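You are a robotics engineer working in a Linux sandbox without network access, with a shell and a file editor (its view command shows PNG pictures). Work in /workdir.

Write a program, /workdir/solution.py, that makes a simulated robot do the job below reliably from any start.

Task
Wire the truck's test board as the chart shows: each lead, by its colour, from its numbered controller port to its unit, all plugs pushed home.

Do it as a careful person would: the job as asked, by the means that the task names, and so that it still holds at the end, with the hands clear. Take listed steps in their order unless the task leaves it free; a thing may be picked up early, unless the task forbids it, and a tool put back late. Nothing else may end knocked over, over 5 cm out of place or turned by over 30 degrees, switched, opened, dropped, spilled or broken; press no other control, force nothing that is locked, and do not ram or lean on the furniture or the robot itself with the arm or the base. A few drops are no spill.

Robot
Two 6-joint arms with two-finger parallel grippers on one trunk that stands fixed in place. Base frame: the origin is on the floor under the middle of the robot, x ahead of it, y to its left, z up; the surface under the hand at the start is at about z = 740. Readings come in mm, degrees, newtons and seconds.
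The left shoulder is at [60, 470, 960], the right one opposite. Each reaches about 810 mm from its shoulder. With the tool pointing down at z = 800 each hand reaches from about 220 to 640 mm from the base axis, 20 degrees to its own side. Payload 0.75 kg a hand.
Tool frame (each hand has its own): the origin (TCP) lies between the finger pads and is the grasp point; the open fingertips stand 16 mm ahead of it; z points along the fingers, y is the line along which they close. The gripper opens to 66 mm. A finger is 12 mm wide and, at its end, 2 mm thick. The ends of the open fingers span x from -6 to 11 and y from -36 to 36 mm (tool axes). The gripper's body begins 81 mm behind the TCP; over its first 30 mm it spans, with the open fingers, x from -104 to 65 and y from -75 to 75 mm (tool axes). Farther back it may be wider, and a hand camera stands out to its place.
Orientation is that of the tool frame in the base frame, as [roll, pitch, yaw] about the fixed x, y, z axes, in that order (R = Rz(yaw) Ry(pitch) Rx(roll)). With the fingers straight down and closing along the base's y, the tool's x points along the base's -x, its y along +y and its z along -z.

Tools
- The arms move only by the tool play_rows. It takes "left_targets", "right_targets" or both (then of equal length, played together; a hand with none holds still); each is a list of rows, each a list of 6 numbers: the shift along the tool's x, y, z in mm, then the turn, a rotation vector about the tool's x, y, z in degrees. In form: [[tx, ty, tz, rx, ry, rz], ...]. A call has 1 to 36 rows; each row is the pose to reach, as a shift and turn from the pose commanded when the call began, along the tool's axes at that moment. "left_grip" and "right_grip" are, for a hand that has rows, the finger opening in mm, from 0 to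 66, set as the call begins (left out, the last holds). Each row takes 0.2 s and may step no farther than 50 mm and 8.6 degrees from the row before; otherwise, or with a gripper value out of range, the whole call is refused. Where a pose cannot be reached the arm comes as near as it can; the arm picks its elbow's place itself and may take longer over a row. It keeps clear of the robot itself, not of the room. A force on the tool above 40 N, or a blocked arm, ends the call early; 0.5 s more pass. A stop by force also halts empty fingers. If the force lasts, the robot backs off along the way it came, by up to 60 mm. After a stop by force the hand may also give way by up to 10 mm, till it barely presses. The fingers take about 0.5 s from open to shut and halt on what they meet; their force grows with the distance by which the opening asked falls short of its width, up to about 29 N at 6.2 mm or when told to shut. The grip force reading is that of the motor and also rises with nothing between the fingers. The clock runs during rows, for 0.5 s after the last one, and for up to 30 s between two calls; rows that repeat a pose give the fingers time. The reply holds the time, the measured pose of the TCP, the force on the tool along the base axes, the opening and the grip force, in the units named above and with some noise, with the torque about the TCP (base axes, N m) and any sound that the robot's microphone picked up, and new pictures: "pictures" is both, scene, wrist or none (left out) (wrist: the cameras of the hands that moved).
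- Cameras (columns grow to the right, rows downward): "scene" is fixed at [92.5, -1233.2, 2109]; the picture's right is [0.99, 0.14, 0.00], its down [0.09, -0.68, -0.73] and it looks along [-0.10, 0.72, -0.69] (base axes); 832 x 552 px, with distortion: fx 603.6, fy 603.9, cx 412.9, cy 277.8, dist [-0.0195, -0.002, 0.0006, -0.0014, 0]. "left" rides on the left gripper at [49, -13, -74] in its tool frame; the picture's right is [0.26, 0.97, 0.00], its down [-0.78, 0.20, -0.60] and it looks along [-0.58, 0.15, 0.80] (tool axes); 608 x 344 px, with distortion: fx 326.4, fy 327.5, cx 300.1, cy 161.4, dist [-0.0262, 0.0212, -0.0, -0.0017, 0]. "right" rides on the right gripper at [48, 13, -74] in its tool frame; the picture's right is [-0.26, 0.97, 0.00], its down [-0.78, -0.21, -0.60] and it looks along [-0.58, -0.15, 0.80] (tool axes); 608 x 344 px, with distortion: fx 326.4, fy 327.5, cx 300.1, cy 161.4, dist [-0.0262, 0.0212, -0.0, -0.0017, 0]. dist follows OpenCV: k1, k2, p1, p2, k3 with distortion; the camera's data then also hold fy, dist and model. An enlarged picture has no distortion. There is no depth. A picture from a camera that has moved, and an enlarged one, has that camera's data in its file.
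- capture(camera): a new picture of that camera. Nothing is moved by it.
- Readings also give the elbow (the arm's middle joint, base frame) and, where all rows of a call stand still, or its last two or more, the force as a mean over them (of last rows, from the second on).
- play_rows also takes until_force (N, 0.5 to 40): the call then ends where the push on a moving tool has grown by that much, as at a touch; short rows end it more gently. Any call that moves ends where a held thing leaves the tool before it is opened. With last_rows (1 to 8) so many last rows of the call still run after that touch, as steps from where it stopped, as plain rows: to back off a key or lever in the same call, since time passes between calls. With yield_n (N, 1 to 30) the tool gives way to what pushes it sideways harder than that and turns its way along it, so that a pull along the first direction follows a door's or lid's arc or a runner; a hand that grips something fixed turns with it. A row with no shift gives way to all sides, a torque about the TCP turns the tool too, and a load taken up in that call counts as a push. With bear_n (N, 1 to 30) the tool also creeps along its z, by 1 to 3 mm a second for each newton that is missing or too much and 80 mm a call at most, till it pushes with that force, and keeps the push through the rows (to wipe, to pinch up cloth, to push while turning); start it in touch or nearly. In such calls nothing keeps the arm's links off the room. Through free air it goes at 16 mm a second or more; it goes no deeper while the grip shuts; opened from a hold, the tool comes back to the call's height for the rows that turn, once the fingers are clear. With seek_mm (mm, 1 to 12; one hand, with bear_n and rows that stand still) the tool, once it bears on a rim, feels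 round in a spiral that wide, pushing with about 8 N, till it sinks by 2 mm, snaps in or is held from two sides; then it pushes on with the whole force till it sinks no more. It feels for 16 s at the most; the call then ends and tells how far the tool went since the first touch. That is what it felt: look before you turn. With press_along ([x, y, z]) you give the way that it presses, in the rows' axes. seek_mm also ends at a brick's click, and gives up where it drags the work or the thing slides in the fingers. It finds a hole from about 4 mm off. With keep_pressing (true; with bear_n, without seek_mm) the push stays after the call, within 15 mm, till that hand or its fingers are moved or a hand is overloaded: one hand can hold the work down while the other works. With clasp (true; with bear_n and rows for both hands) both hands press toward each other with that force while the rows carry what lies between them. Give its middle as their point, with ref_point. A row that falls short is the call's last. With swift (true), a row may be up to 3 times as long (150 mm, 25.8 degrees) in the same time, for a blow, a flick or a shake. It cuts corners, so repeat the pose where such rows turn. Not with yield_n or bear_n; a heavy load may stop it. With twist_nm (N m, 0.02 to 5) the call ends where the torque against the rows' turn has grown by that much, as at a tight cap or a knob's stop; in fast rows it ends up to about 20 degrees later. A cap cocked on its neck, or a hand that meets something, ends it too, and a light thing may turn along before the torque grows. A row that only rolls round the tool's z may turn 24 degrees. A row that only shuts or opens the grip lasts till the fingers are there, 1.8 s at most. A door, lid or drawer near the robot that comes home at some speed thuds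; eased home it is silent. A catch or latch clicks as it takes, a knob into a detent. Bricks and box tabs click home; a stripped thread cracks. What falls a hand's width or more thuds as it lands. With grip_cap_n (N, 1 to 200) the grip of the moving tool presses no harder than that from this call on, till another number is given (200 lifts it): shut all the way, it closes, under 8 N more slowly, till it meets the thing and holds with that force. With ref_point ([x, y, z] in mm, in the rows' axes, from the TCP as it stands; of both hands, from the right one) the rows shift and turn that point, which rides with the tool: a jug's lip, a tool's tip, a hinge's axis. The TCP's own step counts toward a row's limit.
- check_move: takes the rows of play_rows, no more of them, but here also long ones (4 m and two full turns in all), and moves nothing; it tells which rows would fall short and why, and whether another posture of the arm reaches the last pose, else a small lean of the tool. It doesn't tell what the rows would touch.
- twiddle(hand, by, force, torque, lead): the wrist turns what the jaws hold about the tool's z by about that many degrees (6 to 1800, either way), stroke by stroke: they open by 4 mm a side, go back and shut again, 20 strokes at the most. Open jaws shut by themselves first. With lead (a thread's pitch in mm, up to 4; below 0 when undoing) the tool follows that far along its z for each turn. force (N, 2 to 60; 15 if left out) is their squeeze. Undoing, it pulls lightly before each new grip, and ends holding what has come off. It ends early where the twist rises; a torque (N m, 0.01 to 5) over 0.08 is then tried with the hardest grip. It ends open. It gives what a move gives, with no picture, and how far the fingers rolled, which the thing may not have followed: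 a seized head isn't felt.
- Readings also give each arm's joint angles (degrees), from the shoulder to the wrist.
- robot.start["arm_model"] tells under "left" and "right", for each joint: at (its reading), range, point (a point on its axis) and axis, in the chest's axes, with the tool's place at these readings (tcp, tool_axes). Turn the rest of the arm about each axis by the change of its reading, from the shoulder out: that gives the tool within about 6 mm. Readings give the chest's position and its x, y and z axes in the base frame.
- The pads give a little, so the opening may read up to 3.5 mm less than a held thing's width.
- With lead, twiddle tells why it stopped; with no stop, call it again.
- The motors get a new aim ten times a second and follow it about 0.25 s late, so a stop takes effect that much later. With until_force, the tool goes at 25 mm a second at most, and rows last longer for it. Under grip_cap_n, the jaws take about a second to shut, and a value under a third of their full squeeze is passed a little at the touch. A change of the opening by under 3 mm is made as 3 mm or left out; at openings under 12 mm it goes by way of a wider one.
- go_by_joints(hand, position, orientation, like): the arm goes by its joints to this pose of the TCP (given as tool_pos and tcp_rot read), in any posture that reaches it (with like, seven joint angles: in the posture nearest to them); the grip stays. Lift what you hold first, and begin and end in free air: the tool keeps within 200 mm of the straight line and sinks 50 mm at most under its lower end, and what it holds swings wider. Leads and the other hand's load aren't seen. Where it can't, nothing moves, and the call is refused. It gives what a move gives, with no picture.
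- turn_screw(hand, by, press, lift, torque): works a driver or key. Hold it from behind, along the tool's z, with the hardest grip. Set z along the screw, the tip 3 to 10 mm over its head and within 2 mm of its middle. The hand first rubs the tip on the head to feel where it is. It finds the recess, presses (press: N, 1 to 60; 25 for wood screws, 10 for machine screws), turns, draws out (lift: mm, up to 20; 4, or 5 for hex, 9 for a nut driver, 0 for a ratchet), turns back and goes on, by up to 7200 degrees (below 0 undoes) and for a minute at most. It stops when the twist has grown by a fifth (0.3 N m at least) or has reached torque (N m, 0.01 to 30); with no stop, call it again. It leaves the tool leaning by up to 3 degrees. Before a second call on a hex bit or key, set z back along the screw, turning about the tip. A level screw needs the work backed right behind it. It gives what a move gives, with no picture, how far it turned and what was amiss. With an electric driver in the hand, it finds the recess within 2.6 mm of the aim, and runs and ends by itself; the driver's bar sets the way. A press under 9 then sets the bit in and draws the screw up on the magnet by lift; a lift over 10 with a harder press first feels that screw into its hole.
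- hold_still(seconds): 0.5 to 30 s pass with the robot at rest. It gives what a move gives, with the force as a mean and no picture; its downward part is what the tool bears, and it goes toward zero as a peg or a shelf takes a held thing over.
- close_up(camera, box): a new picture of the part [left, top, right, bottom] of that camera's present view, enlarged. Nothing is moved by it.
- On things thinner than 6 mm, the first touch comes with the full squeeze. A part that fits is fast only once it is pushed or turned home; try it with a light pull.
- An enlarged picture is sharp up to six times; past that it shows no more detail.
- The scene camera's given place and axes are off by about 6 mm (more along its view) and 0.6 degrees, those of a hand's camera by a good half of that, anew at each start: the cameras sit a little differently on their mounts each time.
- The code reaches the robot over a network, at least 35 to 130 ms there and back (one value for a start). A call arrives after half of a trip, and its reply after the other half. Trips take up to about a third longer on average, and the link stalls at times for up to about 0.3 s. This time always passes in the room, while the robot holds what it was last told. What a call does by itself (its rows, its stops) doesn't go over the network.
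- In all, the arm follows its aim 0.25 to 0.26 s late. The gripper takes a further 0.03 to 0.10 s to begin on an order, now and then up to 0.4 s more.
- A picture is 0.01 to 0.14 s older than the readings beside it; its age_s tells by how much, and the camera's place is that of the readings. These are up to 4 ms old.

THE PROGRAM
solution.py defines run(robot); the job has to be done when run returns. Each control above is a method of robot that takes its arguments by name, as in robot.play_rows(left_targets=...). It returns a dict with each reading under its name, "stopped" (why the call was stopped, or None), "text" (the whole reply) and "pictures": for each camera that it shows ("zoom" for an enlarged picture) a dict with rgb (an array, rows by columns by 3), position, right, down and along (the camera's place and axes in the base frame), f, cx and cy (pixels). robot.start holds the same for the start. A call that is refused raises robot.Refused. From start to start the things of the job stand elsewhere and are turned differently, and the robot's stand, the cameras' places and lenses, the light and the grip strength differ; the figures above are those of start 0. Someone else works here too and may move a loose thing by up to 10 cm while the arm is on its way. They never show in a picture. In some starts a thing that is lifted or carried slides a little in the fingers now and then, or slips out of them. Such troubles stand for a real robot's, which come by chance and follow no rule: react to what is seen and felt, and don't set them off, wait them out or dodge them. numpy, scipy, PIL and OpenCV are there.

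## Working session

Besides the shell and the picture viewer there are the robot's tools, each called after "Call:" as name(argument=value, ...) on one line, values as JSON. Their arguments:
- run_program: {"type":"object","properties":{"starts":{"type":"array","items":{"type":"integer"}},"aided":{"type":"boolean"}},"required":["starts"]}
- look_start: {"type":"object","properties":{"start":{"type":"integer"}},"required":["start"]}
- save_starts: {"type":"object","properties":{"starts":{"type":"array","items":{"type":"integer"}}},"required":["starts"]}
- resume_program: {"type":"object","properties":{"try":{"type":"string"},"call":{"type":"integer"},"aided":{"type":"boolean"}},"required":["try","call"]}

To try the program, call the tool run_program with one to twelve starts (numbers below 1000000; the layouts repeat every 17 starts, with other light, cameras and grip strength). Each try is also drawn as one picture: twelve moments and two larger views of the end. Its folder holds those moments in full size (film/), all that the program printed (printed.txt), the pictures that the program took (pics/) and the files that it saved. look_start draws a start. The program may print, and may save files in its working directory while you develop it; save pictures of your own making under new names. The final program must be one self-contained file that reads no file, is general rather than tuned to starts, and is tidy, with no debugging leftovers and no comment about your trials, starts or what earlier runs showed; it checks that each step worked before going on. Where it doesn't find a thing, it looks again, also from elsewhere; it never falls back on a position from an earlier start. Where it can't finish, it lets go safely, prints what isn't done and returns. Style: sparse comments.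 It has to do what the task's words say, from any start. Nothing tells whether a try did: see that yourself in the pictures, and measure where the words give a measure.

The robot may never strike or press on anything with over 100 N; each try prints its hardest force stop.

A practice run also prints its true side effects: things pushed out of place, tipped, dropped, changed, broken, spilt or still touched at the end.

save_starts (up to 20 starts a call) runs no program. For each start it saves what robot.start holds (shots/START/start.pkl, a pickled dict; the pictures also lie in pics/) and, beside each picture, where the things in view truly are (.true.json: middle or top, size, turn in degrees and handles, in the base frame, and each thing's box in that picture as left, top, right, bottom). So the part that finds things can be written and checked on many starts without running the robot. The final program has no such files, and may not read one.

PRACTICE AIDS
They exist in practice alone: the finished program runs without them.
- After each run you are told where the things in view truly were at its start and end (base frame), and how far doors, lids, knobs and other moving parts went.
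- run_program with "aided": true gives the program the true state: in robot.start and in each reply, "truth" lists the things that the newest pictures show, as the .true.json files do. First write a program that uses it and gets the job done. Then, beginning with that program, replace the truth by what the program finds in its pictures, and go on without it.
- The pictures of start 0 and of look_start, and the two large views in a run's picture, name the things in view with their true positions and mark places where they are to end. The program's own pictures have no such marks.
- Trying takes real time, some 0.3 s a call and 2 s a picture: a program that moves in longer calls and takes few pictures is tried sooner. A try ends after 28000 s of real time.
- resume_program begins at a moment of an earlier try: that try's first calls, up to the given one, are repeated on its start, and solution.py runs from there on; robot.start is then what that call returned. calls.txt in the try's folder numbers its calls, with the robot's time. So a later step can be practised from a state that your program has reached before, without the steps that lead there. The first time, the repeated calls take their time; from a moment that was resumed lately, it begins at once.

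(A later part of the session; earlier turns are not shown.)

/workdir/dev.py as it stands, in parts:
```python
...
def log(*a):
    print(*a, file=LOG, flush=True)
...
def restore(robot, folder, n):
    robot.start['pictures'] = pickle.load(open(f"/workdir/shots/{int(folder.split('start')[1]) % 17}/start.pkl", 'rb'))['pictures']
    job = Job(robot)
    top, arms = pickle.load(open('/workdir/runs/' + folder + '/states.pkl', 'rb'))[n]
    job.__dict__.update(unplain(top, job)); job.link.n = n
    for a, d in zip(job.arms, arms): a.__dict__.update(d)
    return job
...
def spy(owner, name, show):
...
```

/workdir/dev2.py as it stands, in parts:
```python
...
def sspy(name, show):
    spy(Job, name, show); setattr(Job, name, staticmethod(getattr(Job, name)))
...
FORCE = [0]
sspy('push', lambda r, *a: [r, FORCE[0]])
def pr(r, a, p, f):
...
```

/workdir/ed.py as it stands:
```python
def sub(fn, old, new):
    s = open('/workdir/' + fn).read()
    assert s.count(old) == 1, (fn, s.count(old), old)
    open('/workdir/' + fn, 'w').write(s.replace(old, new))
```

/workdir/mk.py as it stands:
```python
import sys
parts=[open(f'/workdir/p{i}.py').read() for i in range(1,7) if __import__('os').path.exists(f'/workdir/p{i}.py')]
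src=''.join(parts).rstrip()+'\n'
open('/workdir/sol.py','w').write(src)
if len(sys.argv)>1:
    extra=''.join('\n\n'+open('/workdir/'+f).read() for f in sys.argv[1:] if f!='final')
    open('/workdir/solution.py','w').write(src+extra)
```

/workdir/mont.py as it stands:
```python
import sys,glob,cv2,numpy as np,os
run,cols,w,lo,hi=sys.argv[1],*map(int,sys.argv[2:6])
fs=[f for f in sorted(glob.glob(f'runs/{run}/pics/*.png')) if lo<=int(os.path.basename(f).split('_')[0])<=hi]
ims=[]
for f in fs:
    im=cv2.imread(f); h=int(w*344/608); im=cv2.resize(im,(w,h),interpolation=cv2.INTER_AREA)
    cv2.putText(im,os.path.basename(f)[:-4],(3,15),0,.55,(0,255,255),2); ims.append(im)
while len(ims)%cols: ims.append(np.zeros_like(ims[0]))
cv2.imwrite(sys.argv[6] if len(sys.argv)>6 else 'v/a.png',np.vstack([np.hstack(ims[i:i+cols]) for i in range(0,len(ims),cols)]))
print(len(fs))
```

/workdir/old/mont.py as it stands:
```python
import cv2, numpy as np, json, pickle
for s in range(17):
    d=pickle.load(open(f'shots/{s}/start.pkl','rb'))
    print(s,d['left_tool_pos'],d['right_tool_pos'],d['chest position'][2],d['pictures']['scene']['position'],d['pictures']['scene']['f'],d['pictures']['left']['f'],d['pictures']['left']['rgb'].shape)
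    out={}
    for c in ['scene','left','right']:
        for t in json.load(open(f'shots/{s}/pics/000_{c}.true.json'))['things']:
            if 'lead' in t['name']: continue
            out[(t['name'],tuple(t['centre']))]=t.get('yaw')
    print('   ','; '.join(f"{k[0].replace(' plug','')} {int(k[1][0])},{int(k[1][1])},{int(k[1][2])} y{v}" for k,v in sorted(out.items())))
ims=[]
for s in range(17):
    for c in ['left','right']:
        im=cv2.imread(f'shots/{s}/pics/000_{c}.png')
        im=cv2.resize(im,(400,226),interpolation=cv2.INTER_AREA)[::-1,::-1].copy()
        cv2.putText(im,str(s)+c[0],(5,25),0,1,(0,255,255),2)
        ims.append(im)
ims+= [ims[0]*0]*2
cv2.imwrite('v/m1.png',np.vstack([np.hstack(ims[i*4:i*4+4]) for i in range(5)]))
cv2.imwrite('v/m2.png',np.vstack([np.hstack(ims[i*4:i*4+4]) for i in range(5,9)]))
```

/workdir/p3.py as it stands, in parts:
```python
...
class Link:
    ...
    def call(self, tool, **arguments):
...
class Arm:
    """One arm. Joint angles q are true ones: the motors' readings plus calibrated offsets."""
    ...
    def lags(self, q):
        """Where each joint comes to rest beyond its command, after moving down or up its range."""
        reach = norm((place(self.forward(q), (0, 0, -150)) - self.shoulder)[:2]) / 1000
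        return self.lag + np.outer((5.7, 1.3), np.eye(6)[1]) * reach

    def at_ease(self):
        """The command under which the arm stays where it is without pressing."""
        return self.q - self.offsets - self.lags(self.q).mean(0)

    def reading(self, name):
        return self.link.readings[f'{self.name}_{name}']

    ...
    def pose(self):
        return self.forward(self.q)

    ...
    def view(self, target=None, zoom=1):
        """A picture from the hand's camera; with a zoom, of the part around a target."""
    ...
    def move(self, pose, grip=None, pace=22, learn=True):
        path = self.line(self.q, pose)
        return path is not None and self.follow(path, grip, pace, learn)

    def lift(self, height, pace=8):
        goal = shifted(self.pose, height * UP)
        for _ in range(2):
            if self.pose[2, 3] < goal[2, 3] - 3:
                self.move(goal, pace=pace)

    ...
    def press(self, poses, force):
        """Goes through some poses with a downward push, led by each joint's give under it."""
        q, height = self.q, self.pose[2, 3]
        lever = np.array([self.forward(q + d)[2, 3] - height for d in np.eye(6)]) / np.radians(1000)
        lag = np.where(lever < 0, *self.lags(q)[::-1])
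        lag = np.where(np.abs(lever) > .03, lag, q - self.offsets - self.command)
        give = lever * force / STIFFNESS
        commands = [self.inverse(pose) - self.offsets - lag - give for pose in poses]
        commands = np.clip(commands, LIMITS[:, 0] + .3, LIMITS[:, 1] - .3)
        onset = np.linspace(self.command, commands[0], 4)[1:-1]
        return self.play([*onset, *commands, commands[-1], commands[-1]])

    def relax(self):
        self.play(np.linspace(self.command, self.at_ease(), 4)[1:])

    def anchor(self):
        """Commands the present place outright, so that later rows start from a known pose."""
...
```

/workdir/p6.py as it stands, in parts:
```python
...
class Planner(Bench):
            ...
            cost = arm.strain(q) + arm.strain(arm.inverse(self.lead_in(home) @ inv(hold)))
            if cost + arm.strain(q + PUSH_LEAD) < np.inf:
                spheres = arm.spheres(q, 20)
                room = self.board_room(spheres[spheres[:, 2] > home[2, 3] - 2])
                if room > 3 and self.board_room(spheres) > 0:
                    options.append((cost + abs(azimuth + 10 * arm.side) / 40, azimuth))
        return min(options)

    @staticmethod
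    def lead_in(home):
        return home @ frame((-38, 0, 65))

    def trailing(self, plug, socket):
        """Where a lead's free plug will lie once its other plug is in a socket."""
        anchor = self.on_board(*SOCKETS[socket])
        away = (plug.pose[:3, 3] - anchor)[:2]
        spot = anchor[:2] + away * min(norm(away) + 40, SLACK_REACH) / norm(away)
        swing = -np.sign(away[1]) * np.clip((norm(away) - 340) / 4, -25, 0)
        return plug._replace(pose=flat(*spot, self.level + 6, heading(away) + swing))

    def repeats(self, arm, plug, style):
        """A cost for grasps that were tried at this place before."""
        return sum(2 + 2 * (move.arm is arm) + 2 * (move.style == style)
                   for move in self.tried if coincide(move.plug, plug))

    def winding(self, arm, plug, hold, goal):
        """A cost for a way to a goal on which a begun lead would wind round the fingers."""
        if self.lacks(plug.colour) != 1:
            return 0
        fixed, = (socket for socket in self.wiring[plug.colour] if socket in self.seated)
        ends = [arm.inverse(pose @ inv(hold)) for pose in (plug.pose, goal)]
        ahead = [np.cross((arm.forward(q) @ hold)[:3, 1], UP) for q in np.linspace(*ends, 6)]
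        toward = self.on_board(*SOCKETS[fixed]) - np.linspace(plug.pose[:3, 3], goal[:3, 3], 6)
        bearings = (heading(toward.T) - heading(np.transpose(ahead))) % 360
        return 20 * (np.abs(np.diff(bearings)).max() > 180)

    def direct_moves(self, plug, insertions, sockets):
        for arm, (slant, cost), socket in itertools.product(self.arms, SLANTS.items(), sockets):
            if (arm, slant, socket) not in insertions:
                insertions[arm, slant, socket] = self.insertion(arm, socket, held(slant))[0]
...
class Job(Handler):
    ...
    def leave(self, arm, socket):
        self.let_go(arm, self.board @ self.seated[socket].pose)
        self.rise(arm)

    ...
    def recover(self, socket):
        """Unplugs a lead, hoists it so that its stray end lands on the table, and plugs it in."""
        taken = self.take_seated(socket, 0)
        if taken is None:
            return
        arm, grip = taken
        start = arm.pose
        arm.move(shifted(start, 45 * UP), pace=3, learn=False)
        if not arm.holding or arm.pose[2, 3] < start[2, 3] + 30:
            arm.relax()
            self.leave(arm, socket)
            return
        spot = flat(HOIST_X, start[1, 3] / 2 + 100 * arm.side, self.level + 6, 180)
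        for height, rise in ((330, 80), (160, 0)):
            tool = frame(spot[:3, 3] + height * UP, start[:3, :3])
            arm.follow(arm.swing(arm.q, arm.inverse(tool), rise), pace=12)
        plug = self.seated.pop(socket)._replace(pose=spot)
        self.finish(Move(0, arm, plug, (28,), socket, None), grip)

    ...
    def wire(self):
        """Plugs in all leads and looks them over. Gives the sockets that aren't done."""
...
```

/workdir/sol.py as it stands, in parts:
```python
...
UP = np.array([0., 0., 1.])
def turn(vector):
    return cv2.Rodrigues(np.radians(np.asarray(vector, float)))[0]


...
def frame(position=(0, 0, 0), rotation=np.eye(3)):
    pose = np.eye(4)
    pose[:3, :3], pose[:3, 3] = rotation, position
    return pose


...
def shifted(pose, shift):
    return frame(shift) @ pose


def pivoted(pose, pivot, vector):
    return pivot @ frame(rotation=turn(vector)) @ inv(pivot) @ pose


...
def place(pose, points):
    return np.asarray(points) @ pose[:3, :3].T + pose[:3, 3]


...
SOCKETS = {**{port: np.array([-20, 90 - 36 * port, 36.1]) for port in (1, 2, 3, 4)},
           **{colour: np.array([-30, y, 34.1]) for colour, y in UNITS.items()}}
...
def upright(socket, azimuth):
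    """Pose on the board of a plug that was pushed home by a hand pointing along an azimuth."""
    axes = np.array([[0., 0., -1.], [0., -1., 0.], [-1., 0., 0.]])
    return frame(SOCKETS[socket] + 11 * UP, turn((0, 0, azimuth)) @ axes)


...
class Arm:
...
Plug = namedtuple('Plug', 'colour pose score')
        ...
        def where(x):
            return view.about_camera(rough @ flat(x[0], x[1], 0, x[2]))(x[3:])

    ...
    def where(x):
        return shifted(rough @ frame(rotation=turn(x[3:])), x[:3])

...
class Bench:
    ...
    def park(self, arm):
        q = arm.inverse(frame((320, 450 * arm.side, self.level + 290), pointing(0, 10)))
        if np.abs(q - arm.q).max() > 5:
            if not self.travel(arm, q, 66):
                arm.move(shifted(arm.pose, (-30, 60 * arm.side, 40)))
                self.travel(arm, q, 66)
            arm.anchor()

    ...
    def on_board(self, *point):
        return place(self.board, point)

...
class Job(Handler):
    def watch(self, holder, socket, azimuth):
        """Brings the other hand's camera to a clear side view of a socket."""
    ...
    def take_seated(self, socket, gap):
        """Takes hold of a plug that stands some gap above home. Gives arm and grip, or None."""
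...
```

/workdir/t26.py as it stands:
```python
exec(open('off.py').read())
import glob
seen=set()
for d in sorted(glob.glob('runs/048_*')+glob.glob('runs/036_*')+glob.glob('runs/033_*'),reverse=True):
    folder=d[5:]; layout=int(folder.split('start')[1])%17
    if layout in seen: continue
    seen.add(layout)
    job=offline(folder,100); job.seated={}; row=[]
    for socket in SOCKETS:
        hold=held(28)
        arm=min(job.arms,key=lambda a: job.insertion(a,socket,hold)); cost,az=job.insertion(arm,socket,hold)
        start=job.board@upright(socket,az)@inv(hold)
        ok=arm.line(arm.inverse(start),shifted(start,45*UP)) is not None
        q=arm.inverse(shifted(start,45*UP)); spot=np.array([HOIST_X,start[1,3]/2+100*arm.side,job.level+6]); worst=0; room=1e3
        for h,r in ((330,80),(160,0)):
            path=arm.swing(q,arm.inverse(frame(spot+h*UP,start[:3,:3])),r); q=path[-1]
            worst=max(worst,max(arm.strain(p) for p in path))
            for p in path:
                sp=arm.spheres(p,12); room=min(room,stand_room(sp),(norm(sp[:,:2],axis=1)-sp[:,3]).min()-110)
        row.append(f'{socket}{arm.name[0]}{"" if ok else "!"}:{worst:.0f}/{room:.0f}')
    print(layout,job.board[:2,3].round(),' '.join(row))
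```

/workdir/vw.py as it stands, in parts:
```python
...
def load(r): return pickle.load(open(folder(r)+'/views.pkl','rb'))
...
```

Call:
resume_program(try="052_start158", call=560)

```text
start 158: the program ran to its end; ended at 2871 s after 709 calls; force stops 0; side effects: none; picture: runs/054_start158/film.png
truly, at the start (base frame, mm): orange lead middle [325.0, 30.0, 743.0]; orange plug middle [336.0, 203.0, 746.0], turned -80.0 degrees; orange plug middle [311.0, -142.0, 746.0], turned -95.0 degrees; yellow lead middle [314.0, -46.0, 743.0]; yellow plug middle [311.0, 127.0, 746.0], turned -73.0 degrees; yellow plug middle [314.0, -218.0, 746.0], turned -103.0 degrees; red lead middle [397.0, 10.0, 743.0]; red plug middle [383.0, 182.0, 746.0], turned -61.0 degrees; red plug middle [409.0, -162.0, 746.0], turned -114.0 degrees; blue lead middle [387.0, -119.0, 743.0]; blue plug middle [366.0, 52.0, 746.0], turned -63.0 degrees; blue plug middle [407.0, -291.0, 746.0], turned -101.0 degrees; printed battery cover middle [430.0, 310.0, 749.0], turned -85.0 degrees; spares box right front ear middle [375.0, 387.0, 741.0], turned to -0.0 degrees (shut 90.0, open 0.0); test board middle [558.0, -62.0, 768.0], turned -92.0 degrees; spares box right side middle [464.0, 387.0, 741.0], turned to -0.0 degrees (shut 90.0, open 0.0)
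truly, at the end (base frame, mm): orange lead middle [486.0, 14.0, 812.0]; orange plug middle [505.0, 135.0, 785.0], turned -2.0 degrees; orange plug middle [520.0, -98.0, 787.0], turned -160.0 degrees; yellow lead middle [572.0, 12.0, 802.0]; yellow plug middle [497.0, 8.0, 759.0], turned -1.0 degrees; yellow plug middle [519.0, -25.0, 788.0], turned -78.0 degrees; red lead middle [501.0, -120.0, 813.0]; red plug middle [512.0, -210.0, 785.0], turned 104.0 degrees; red plug middle [520.0, -133.0, 787.0], turned -165.0 degrees; blue lead middle [520.0, -189.0, 825.0]; blue plug middle [513.0, -294.0, 785.0], turned 0.0 degrees; blue plug middle [519.0, -62.0, 787.0], turned -78.0 degrees; spares box inner wall middle [316.0, 500.0, 741.0], turned to -0.0 degrees (shut 90.0, open 0.0); spares box wall top middle [345.0, 500.0, 741.0], turned to -0.0 degrees (shut 90.0, open 0.0); spares box front wall middle [375.0, 500.0, 741.0], turned to -0.0 degrees (shut 90.0, open 0.0); spares box right front ear middle [375.0, 387.0, 741.0], turned to -0.0 degrees (shut 90.0, open 0.0)
truly, parts that move: spares box right front ear turns from 90 (shut) to 0 (open) degrees: -0 at the start, -0 to -0 on the way, -0 at the end; spares box right side turns from 90 (shut) to 0 (open) degrees: -0 at the start, -0 to -0 on the way, -0 at the end; spares box right back ear turns from 90 (shut) to 0 (open) degrees: 0 at the start, 0 to 0 on the way, 0 at the end; spares box inner wall turns from 90 (shut) to 0 (open) degrees: -0 at the start, -0 to -0 on the way, -0 at the end; spares box wall top turns from 90 (shut) to 0 (open) degrees: -0 at the start, -0 to -0 on the way, -0 at the end; spares box front wall turns from 90 (shut) to 0 (open) degrees: -0 at the start, -0 to -0 on the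 way, -0 at the end; spares box right lid wing turns from 90 (shut) to 0 (open) degrees: 0 at the start, 0 to 0 on the way, 0 at the end
['green']
7 seated 2435s cpu 104s
```

```bash
cd /workdir; grep -v "fit_\|find_\|survey\|FAILED" runs/054_start158/log.txt | cut -c1-170 | head -60; grep -n "regrasp" runs/054_start158/log.txt | cut -c1-150
```

```text
[564 v-1] move True r [435. -25. 852.] err [0.8 2.1 0.7]
[565 v-1] move True r [475. -18. 822.] err [-0.  -0.5  1.3]
[567 v0] move True r [528. -11. 798.] err [-1.3 -0.5  0.1]
[568 v0] move True r [539.  -9. 794.] err [-1.2  1.  -0.3]
[569 v0] grip 0 10.9 33.5
[569 v0] regrasp [ 4.25 -0.   13.72] slant 28.0 right 10.9 0.82/84 0.85/90 0.83/86
[570 v0] move True r [539.  -8. 839.] err [ -6.5  -5.3 -44.4]
[572 v0] grip 22 21.8 0.0
[573 v0] move True r [521. -15. 800.] err [ 0.4 -0.7 -0.2]
[574 v0] move True r [474. -24. 822.] err [-0.6 -0.1 -1.1]
[575 v0] move True r [434. -31. 852.] err [-0.6 -1.9 -0.5]
[576 v0] move True r [434. -33. 929.] err [-1.9 -0.1 -1.6]
[587 v3] plan -30.8 r yellow(501,9,782 92 s0.52) (14, 25, 0, (0, 0, 0)) ->(array([281.,  82.]), 160); 172
[590 v3] move True r [494.  14. 852.] err [-0.   0.5  1.4]
[591 v4] close_look None 0.89/59 
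[592 v4] move True r [494.  15. 929.] err [-1.7  0.2  1.4]
[592 v4] take False
[595 v5] plan -27.7 l yellow(499,11,779 -159 s0.50) (0, -25, 0, (0, 0, 0)) ->(array([301., 124.]), 150); 191
[599 v5] move True l [477.   8. 851.] err [-1.1  1.4 -4.6]
[600 v6] close_look yellow(513,23,757 177 s0.74) 0.95/55 0.94/87 
[601 v6] move True l [476.  10. 929.] err [ 1.5 -1.2  3.5]
[601 v6] take False
[610 v9] plan -23.7 r yellow(500,10,782 88 s0.44) (28, 25, 0, (0, 0, 0)) ->(array([269.,  36.]), 170); 179
[613 v9] move True r [496.   1. 850.] err [-0.5  0.8 -0.5]
[614 v10] close_look None 0.89/59 
[615 v10] move True r [495.   2. 929.] err [-0.3  0.7  0.8]
[615 v10] take False
[618 v11] plan -21.2 l yellow(502,12,779 -155 s0.53) (-14, -25, 0, (0, 0, 0)) ->(array([328., 163.]), 140); 195
[622 v11] move True l [467.  -3. 851.] err [-1.2  0.7 -3.3]
[623 v12] close_look None 0.89/51 
[624 v12] move True l [466.  -2. 929.] err [-1.7 -0.4  0.9]
[624 v12] take False
[678 v30] plan 0
[717 v42] plan 0
[777 v66] plan 0
[779 v66] move True r [428. -32. 852.] err [-2.1 -0.5 -0.2]
[780 v66] move True r [467. -24. 822.] err [-0.1  0.  -0.1]
[782 v67] move True r [519. -16. 799.] err [-1.3 -0.5 -1.8]
[783 v67] move True r [531. -14. 795.] err [-0.4 -0.3 -1.3]
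[784 v67] grip 0 10.9 32.8
[784 v67] regrasp [ 3.56  0.   12.81] slant 28.0 right 10.9 0.75/80 0.71/75 0.64/68
[785 v67] move True r [531. -14. 838.] err [ -6.5  -4.3 -44.4]
[787 v67] grip 22 21.8 0.0
[788 v67] move True r [512. -21. 799.] err [-0.   1.1 -1.2]
[789 v67] move True r [465. -30. 821.] err [ 0.1  1.  -0.5]
[790 v67] move True r [425. -38. 851.] err [ 0.  -0.7 -0.4]
[791 v67] move True r [425. -39. 929.] err [-2.3  0.6 -0.4]
[823 v76] plan 0
[871 v91] plan -17.2 l yellow(507,15,761 26 s0.44) (0, 25, 0, (-15, 0, 8)) ->(array([353., 191.]), 130); 29
[875 v91] move True l [511.  23. 841.] err [-1.   0.2  1.6]
[876 v92] close_look yellow(507,16,757 178 s0.76) 0.87/53 0.61/14 0.99/96 
[877 v92] move True l [510.  23. 929.] err [ 0.6  1.3 -1. ]
[877 v92] take False
[929 v109] plan 0
[959 v118] plan 0
[1021 v142] plan 0
[1023 v142] move True r [420. -40. 852.] err [-0.2  0.5 -0.4]
[1024 v142] move True r [459. -31. 822.] err [ 0.4  0.  -0.4]
[1026 v143] move True r [514. -22. 799.] err [-1.  -0.6 -2.1]
[1027 v143] move True r [525. -20. 795.] err [-1.5 -0.2 -1.2]
6:[569 v0] regrasp [ 4.25 -0.   13.72] slant 28.0 right 10.9 0.82/84 0.85/90 0.83/86
121:[784 v67] regrasp [ 3.56  0.   12.81] slant 28.0 right 10.9 0.75/80 0.71/75 0.64/68
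226:[1028 v143] regrasp [ 3.16 -0.   13.78] slant 28.0 right 10.9 0.59/62 0.68/71 0.67/70
```

View /workdir/runs/054_start158/film.png

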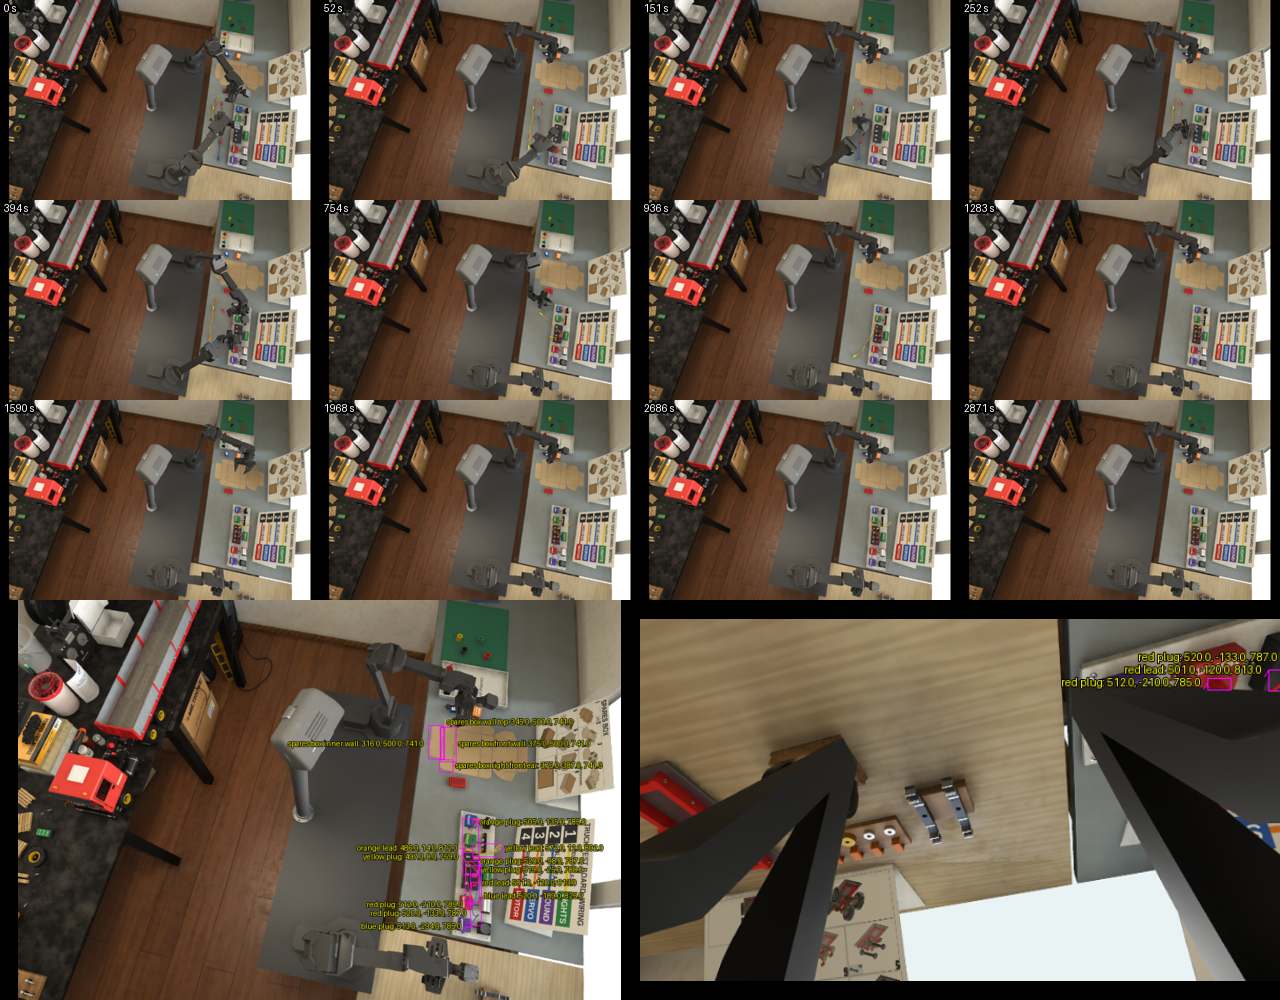

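```bash
cd /workdir && python - <<'EOF'
from ed import sub
sub('p3.py',"lag = np.where(lever < 0, *self.lags(q)[::-1])","lag = np.where(lever * force < 0, *self.lags(q)[::-1])")
EOF
cat > e13.py <<'EOF'
def _run(robot):
    S = pickle.load(open('/workdir/runs/053_start158/states.pkl', 'rb'))
    job = restore(robot, '053_start158', max(S))
    job.link.n = 560
    job.wiring = {'yellow': (1, 'green'), 'blue': (2, 'purple'), 'orange': (3, 'blue'), 'red': (4, 'red')}
    job.seated = {s: Plug(c, upright(s, 12), 1) for c, ss in job.wiring.items() for s in ss if s != 'green'}
    for a in job.arms:
        a.command = a.at_ease(); a.anchor()
    arm, grip = job.take_seated(1, 0)
    start = arm.pose
    job.watch(arm, 1, 75 * arm.side)
    other = job.other(arm); other.view(job.on_board(*SOCKETS[1]), 1.5)
    pin = frame(place(start @ grip, (16, 0, 0)))
    cone = [3.5 * turn((0, 0, azimuth))[0] for azimuth in range(0, 361, 30)]
    rocking = [pivoted(start, pin, lean) for lean in cone] + [start]
    for force in (6, 10, 14, 18, 22, 26):
        reply = arm.press(rocking, -force)
        print(force, (arm.pose - start)[:3, 3].round(1), arm.reading('ft_force'), reply['stopped'], arm.gap)
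        other.view(job.on_board(*SOCKETS[1]), 1.5)
        if arm.pose[2, 3] > start[2, 3] + 9:
            break
EOF
python mk.py dev.py dev2.py e13.py
```

```text
(no output)
```

Call:
resume_program(try="052_start158", call=560)

```text
start 158: the program ran to its end; ended at 1082 s after 13 calls; force stops 0; side effects: tw yellow lead b is still touched; tw red lead is still touched; picture: runs/055_start158/film.png
truly, at the start (base frame, mm): orange lead middle [325.0, 30.0, 743.0]; orange plug middle [336.0, 203.0, 746.0], turned -80.0 degrees; orange plug middle [311.0, -142.0, 746.0], turned -95.0 degrees; yellow lead middle [314.0, -46.0, 743.0]; yellow plug middle [311.0, 127.0, 746.0], turned -73.0 degrees; yellow plug middle [314.0, -218.0, 746.0], turned -103.0 degrees; red lead middle [397.0, 10.0, 743.0]; red plug middle [383.0, 182.0, 746.0], turned -61.0 degrees; red plug middle [409.0, -162.0, 746.0], turned -114.0 degrees; blue lead middle [387.0, -119.0, 743.0]; blue plug middle [366.0, 52.0, 746.0], turned -63.0 degrees; blue plug middle [407.0, -291.0, 746.0], turned -101.0 degrees; printed battery cover middle [430.0, 310.0, 749.0], turned -85.0 degrees; spares box right front ear middle [375.0, 387.0, 741.0], turned to -0.0 degrees (shut 90.0, open 0.0); test board middle [558.0, -62.0, 768.0], turned -92.0 degrees; spares box right side middle [464.0, 387.0, 741.0], turned to -0.0 degrees (shut 90.0, open 0.0)
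truly, at the end (base frame, mm): orange lead middle [514.0, 35.0, 810.0]; orange plug middle [540.0, 155.0, 785.0], turned -5.0 degrees; orange plug middle [541.0, -79.0, 787.0], turned -164.0 degrees; yellow lead middle [600.0, 28.0, 815.0]; yellow plug middle [523.0, 29.0, 758.0], turned -6.0 degrees; yellow plug middle [547.0, -3.0, 813.0], turned -80.0 degrees; red lead middle [525.0, -100.0, 818.0]; red plug middle [527.0, -190.0, 785.0], turned 101.0 degrees; red plug middle [540.0, -114.0, 787.0], turned -168.0 degrees; blue lead middle [536.0, -170.0, 825.0]; blue plug middle [523.0, -274.0, 785.0], turned -3.0 degrees; blue plug middle [542.0, -43.0, 787.0], turned -81.0 degrees; test board middle [560.0, -61.0, 768.0], turned -92.0 degrees; printed battery cover middle [430.0, 310.0, 749.0], turned -85.0 degrees; wiring chart middle [785.0, -52.0, 873.0], turned -95.0 degrees; spares box right front ear middle [375.0, 387.0, 741.0], turned to -0.0 degrees (shut 90.0, open 0.0)
truly, parts that move: spares box right front ear turns from 90 (shut) to 0 (open) degrees: -0 at the start, -0 to -0 on the way, -0 at the end; spares box right side turns from 90 (shut) to 0 (open) degrees: -0 at the start, -0 to -0 on the way, -0 at the end; spares box inner wall turns from 90 (shut) to 0 (open) degrees: -0 at the start, -0 to -0 on the way, -0 at the end; spares box wall top turns from 90 (shut) to 0 (open) degrees: -0 at the start, -0 to -0 on the way, -0 at the end; spares box front wall turns from 90 (shut) to 0 (open) degrees: -0 at the start, -0 to -0 on the way, -0 at the end
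6 [ 5.8  4.2 26.3] [-1.5, -3.1, -1.2] None 10.9
7 seated 49s cpu 1s
```

```bash
cd /workdir && python - <<'EOF'
from ed import sub
sub('p6.py','''    @staticmethod
    def push(arm, grip):
        """Pushes ever harder, rocking the plug about its pin. True if it snaps in."""
        start = arm.pose
        pin = frame(place(start @ grip, (16, 0, 0)))
        cone = [3.5 * turn((0, 0, azimuth))[0] for azimuth in range(0, 361, 30)]
        rocking = [pivoted(start, pin, lean) for lean in cone] + [start]
        for force in (10, 14, 14, 18, 21, 24, 27):
            sink = (arm.pose[2, 3] - start[2, 3] - 1) * UP
            poses = rocking if force > 10 else [start]
''','''    @staticmethod
    def rocking(tool, grip):
        """Tool poses that lean a held plug all round about its pin."""
        pin = frame(place(tool @ grip, (16, 0, 0)))
        cone = [3.5 * turn((0, 0, azimuth))[0] for azimuth in range(0, 361, 30)]
        return [pivoted(tool, pin, lean) for lean in cone] + [tool]

    def pull(self, arm, grip):
        """Rocks a plug out of its socket, too lightly to lift the board. True if it came out."""
        start = arm.pose
        for force in (5, 10, 15):
            arm.press(self.rocking(start, grip), -force)
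            if arm.pose[2, 3] > start[2, 3] + 10:
                break
        arm.relax()
        return arm.holding and arm.pose[2, 3] > start[2, 3] + 10

    def push(self, arm, grip):
        """Pushes ever harder, rocking the plug. True if it snaps in."""
        start = arm.pose
        for force in (10, 14, 14, 18, 21, 24, 27):
            sink = (arm.pose[2, 3] - start[2, 3] - 1) * UP
            poses = self.rocking(start, grip) if force > 10 else [start]
''')
sub('p6.py','''        arm.move(shifted(start, 45 * UP), pace=3, learn=False)
        if not arm.holding or arm.pose[2, 3] < start[2, 3] + 30:
            arm.relax()
            self.leave(arm, socket)
            return
''','''        if not self.pull(arm, grip):
            self.leave(arm, socket)
            return
        arm.lift(30)
''')
sub('p3.py','"""Goes through some poses with a downward push, led by each joint\'s give under it."""','"""Goes through some poses with a downward force, led by each joint\'s give under it."""')
sub('dev2.py',"sspy('push', lambda r, *a: [r, FORCE[0]])","spy(Job, 'push', lambda r, *a: [r, FORCE[0]])\nspy(Job, 'pull', lambda r, *a: [r])\nspy(Job, 'recover', lambda r, s, k: [k])")
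EOF
cat > e13.py <<'EOF'
def _run(robot):
    S = pickle.load(open('/workdir/runs/053_start158/states.pkl', 'rb'))
    job = restore(robot, '053_start158', max(S))
    job.link.n = 560
    job.wiring = {'yellow': (1, 'green'), 'blue': (2, 'purple'), 'orange': (3, 'blue'), 'red': (4, 'red')}
    job.seated = {s: Plug(c, upright(s, 12), 1) for c, ss in job.wiring.items() for s in ss if s != 'green'}
    for a in job.arms:
        a.command = a.at_ease(); a.anchor()
    _follow = Arm.follow
    def follow(self, path, *a, **k):
        r = _follow(self, path, *a, **k)
        if self.gap < 14 and self.pose[2, 3] > 850:
            self.link.call('close_up', camera='scene', box=[480, 220, 780, 420]); log('follow', r, self.pose[:3, 3], self.gap, self.reading('ft_force'))
        return r
    Arm.follow = follow
    job.recover(1)
    Arm.follow = _follow
    globals()['MOST_MOVES'] = 4
    job.recover = lambda s: None
    print(job.wire())
    for a in job.arms: job.park(a)
EOF
python mk.py dev.py dev2.py e13.py
```

```text
(no output)
```

Call:
resume_program(try="052_start158", call=560)

```text
start 158: the program crashed; ended at 1255 s after 82 calls; force stops 0; side effects: none; picture: runs/056_start158/film.png
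truly, at the start (base frame, mm): orange lead middle [325.0, 30.0, 743.0]; orange plug middle [336.0, 203.0, 746.0], turned -80.0 degrees; orange plug middle [311.0, -142.0, 746.0], turned -95.0 degrees; yellow lead middle [314.0, -46.0, 743.0]; yellow plug middle [311.0, 127.0, 746.0], turned -73.0 degrees; yellow plug middle [314.0, -218.0, 746.0], turned -103.0 degrees; red lead middle [397.0, 10.0, 743.0]; red plug middle [383.0, 182.0, 746.0], turned -61.0 degrees; red plug middle [409.0, -162.0, 746.0], turned -114.0 degrees; blue lead middle [387.0, -119.0, 743.0]; blue plug middle [366.0, 52.0, 746.0], turned -63.0 degrees; blue plug middle [407.0, -291.0, 746.0], turned -101.0 degrees; printed battery cover middle [430.0, 310.0, 749.0], turned -85.0 degrees; spares box right front ear middle [375.0, 387.0, 741.0], turned to -0.0 degrees (shut 90.0, open 0.0); test board middle [558.0, -62.0, 768.0], turned -92.0 degrees; spares box right side middle [464.0, 387.0, 741.0], turned to -0.0 degrees (shut 90.0, open 0.0)
truly, at the end (base frame, mm): orange lead middle [511.0, 33.0, 811.0]; orange plug middle [539.0, 154.0, 785.0], turned -5.0 degrees; orange plug middle [540.0, -79.0, 787.0], turned -163.0 degrees; yellow lead middle [541.0, 69.0, 789.0]; yellow plug middle [497.0, 18.0, 758.0], turned 88.0 degrees; yellow plug middle [543.0, -7.0, 786.0], turned -77.0 degrees; red lead middle [520.0, -100.0, 814.0]; red plug middle [526.0, -191.0, 785.0], turned 101.0 degrees; red plug middle [539.0, -115.0, 787.0], turned -168.0 degrees; blue lead middle [535.0, -170.0, 825.0]; blue plug middle [523.0, -275.0, 785.0], turned -3.0 degrees; spares box inner wall middle [316.0, 500.0, 741.0], turned to -0.0 degrees (shut 90.0, open 0.0); spares box wall top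 middle [345.0, 500.0, 741.0], turned to -0.0 degrees (shut 90.0, open 0.0); spares box front wall middle [375.0, 500.0, 741.0], turned to -0.0 degrees (shut 90.0, open 0.0); spares box right front ear middle [375.0, 387.0, 741.0], turned to -0.0 degrees (shut 90.0, open 0.0); spares box middle [464.0, 500.0, 741.0], turned -90.0 degrees
truly, parts that move: spares box right front ear turns from 90 (shut) to 0 (open) degrees: -0 at the start, -0 to -0 on the way, -0 at the end; spares box right side turns from 90 (shut) to 0 (open) degrees: -0 at the start, -0 to -0 on the way, -0 at the end; spares box inner wall turns from 90 (shut) to 0 (open) degrees: -0 at the start, -0 to -0 on the way, -0 at the end; spares box wall top turns from 90 (shut) to 0 (open) degrees: -0 at the start, -0 to -0 on the way, -0 at the end; spares box front wall turns from 90 (shut) to 0 (open) degrees: -0 at the start, -0 to -0 on the way, -0 at the end; spares box right back ear turns from 90 (shut) to 0 (open) degrees: 0 at the start, 0 to 0 on the way, 0 at the end
['green']
Traceback (most recent call last):
  File "solution.py", line 1960, in run
    dump(); LOG.flush()
    ~~~~^^
  File "solution.py", line 1906, in dump
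    pickle.dump(VIEWS, open('views.pkl', 'wb')); pickle.dump(STATES, open('states.pkl', 'wb'))
                                                 ~~~~~~~~~~~^^^^^^^^^^^^^^^^^^^^^^^^^^^^^^^^^^
AttributeError: Can't get local object '_run.<locals>.<lambda>'
```

```bash
cd /workdir && grep -v "fit_\|find_\|FAILED\|\] move" runs/056_start158/log.txt | cut -c1-170 | head -50; ls runs/056_start158/pics | grep png | tr '\n' ' '; python mont.py 056_start158 4 480 1 9999
```

```text
[569 v0] grip 0 10.9 32.7
[569 v0] regrasp [ 4.13 -0.   14.09] slant 28.0 right 10.9 0.86/91 0.86/90 0.85/88
  call 570 heard: pop
[570 v0] press -5 err [ 5.87  3.64 24.66] F [-1.38, -2.47, -1.02] 10.9
[571 v0] pull True
follow True [ 320.37 -105.4  1072.85] 10.9 [2.0, 5.1, -1.7]
follow True [ 319.35 -103.99  905.05] 10.9 [0.1, 0.3, 1.2]
[577 v0] carry True [ 61.  46.  86. -92.  43. 122.] 10.9
[578 v1] in_hand [ 4.95 -0.42 12.27] slant 29.2 gap 10.9 0.93/84 0.25/16 0.26/26
[580 v1] watch True [ 34.  28.  73.   7.  73. -47.]
[581 v2] sight_plug d [-4.8 -0.2  0. ] -1.0 tip [-5.8 -0.4 11.7] 0.67/120 0.86/42 
[583 v2] press 4 err [-2.01 -1.59 -5.76] F [-0.28, -0.2, 4.53] 10.9
[584 v2] press 4 err [-1.43 -0.6   1.72] F [-5.54, -5.58, 10.69] 10.9
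[584 v2] touch_down 2.3
[585 v3] sight_plug d [-1.   2.3 -0. ] -0.4 tip [-11.6   1.3  -0. ] 0.68/139 0.84/43 
[591 v4] over_lead False
[593 v4] press 3.5 err [-0.09  0.   -0.7 ] F [3.44, 3.01, 3.92] 10.9
[594 v4] press 7 err [-0.15 -0.42 -1.37] F [6.58, 4.96, 7.01] 10.9
[594 v4] enters True [-0.2  0.4 -4. ]
[595 v4] press 10 err [-0.26 -0.01 -1.18] F [9.55, 7.39, 9.16] 10.9
  call 596 heard: snap
[596 v4] press 14 err [-0.25  0.36 -2.17] F [6.09, 2.64, 15.05] 10.9
[597 v4] press 21 err [-0.06  0.36  0.99] F [4.48, 2.21, 22.91] 10.9
[598 v4] press 1 err [-0.22  0.49 -0.31] F [-1.2, -0.87, 7.02] 10.9
[598 v4] push True 21
[598 v4] plug_in True
[599 v4] grip 22 21.8 0.1
[603 v5] seat_gap -0.4 0.69/189 0.91/98 0.91/100 0.91/99 0.40/44 
[606 v5] recover 1
[610 v6] survey yellow(498,20,759 -61 s0.45) []
[610 v6] plan -30.3 l yellow(498,20,759 -61 s0.45) (14, 0, 0, (0, -4, 0)) ->(array([309., 130.]), 150); 202
[614 v7] close_look yellow(497,23,749 -87 s0.77) 0.89/62 0.91/91 
[615 v7] take False
[618 v8] survey yellow(498,20,759 -64 s0.46) []
[618 v8] plan -26.1 l yellow(498,20,759 -64 s0.46) (14, 0, 0, (0, 0, 0)) ->(array([289.,  87.]), 160); 187
[622 v9] close_look yellow(497,22,748 -88 s0.77) 0.84/56 0.84/57 0.86/89 
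[623 v9] take False
[626 v10] survey yellow(499,21,757 -73 s0.41) []
[626 v10] plan -20.4 l yellow(499,21,757 -73 s0.41) (14, 0, 0, (0, -4, 0)) ->(array([336., 168.]), 140); 210
[630 v11] close_look yellow(498,23,749 -87 s0.76) 0.91/63 0.91/95 
[631 v11] take False
[634 v12] survey yellow(498,20,758 -65 s0.52) []
[634 v12] plan -19.0 r yellow(498,20,758 -65 s0.52) (0, -25, 0, (0, -4, 0)) ->(array([289., -98.]), -160); 184
[639 v13] close_look yellow(500,24,750 -85 s0.68) 0.73/43 0.78/71 
[640 v13] take False
616_right.png 622_zoom.png 630_zoom.png 632_zoom.png 634_zoom.png 637_zoom.png 641_zoom.png 648_zoom.png 660_zoom.png 667_left.png 671_zoom.png 676_left.png 680_zoom.png 684_left.png 688_zoom.png 692_left.png 698_zoom.png 17
```

View /workdir/v/a.png

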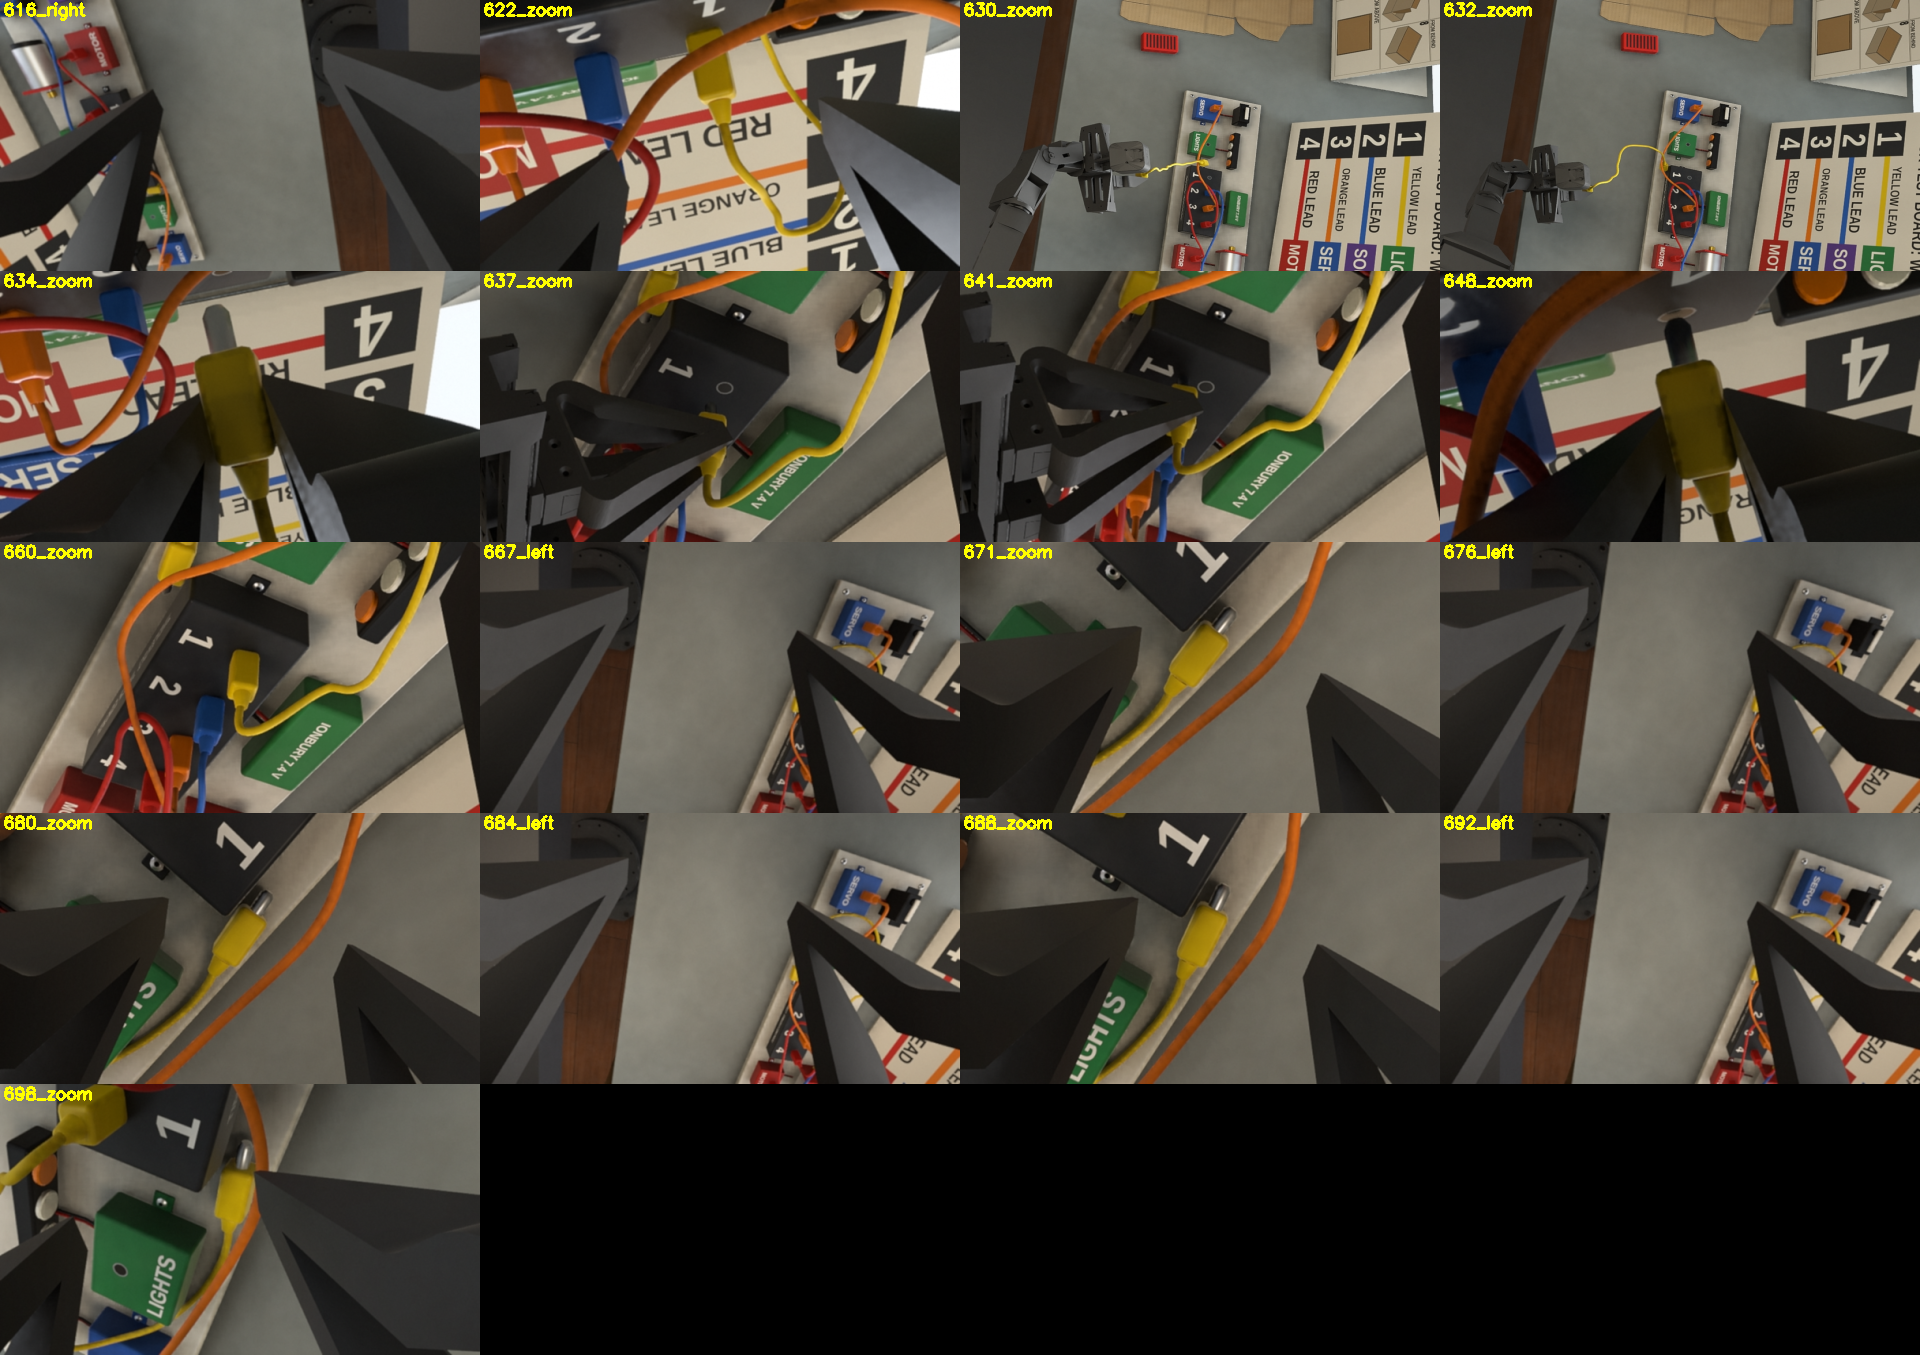

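```bash
cd /workdir && python - <<'EOF'
from ed import sub
sub('p6.py',"for height, rise in ((330, 80), (160, 0)):","for height, rise in ((460, 60), (180, 0)):")
sub('t26.py',"((330,80),(160,0))","((460,60),(180,0))")
sub('e13.py',"    job.recover = lambda s: None\n","    Job.recover = lambda *a: None\n")
EOF
python mk.py final; python t26.py | cut -c1-120; python mk.py dev.py dev2.py e13.py
```

```text
13 [517.  42.] 1l:0/53 2l:0/53 3l:0/53 4r:0/49 bluel:0/53 greenl:0/53 redr:0/53 purpler:0/54
3 [557.  58.] 1l:0/55 2l:0/55 3l:0/55 4l:0/45 bluel:0/55 greenl:0/55 redr:0/55 purpler:0/55
12 [561. -12.] 1l:0/54 2l:0/46 3r:0/54 4r:0/54 bluel:0/54 greenl:0/54 redr:0/54 purpler:0/54
11 [554. -11.] 1l:0/54 2l:0/54 3r:0/45 4r:0/53 bluel:0/54 greenl:0/54 redr:0/53 purpler:0/53
9 [574. -91.] 1r:0/54 2r:0/54 3r:0/54 4r:0/54 bluel:0/53 greenl:0/48 redr:0/54 purpler:0/56
8 [507.  72.] 1l:0/55 2l:0/55 3l:0/54 4l:0/42 bluel:0/60 greenl:0/55 redr:0/56 purpler:0/56
7 [528.  82.] 1l:0/54 2l:0/54 3l:0/54 4l:0/47 bluel:0/55 greenl:0/54 redr:0/54 purpler:0/54
2 [500.  29.] 1l:0/54 2l:0/54 3l:0/54 4l:0/44 bluel:0/57 greenl:0/54 redr:0/54 purpler:0/54
1 [519.  96.] 1l:0/53 2l:0/53 3l:0/53 4l:0/53 bluel:0/57 greenl:0/53 redr:0/53 purpler:0/53
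0 [568.  -5.] 1l:0/55 2l:0/55 3r:0/41 4r:0/53 bluel:0/54 greenl:0/55 redr:0/54 purpler:0/54
15 [502. 118.] 1l:0/55 2l:0/55 3l:0/55 4l:0/55 bluel:0/62 greenl:0/56 redr:0/55 purpler:0/55
10 [579.  20.] 1l:0/54 2l:0/54 3l:0/51 4r:0/53 bluel:0/54 greenl:0/54 redr:0/54 purpler:0/54
6 [520.  52.] 1l:0/55 2l:0/55 3l:0/43 4r:0/56 bluel:0/62 greenl:0/55 redr:0/56 purpler:0/55
5 [562. -58.] 1r:0/45 2r:0/54 3r:0/54 4r:0/54 bluel:0/54 greenl:0/54 redr:0/54 purpler:0/54
4 [499.  73.] 1l:0/55 2l:0/55 3l:0/55 4l:0/47 bluel:0/60 greenl:0/55 redr:0/55 purpler:0/55
16 [513. -63.] 1l:0/56 2r:0/46 3r:0/54 4r:0/54 bluel:0/54 greenl:0/56 redr:0/54 purpler:0/56
14 [515.  -7.] 1l:0/44 2r:0/55 3r:0/55 4r:0/55 bluel:0/54 greenl:0/54 redr:0/54 purpler:0/55
```

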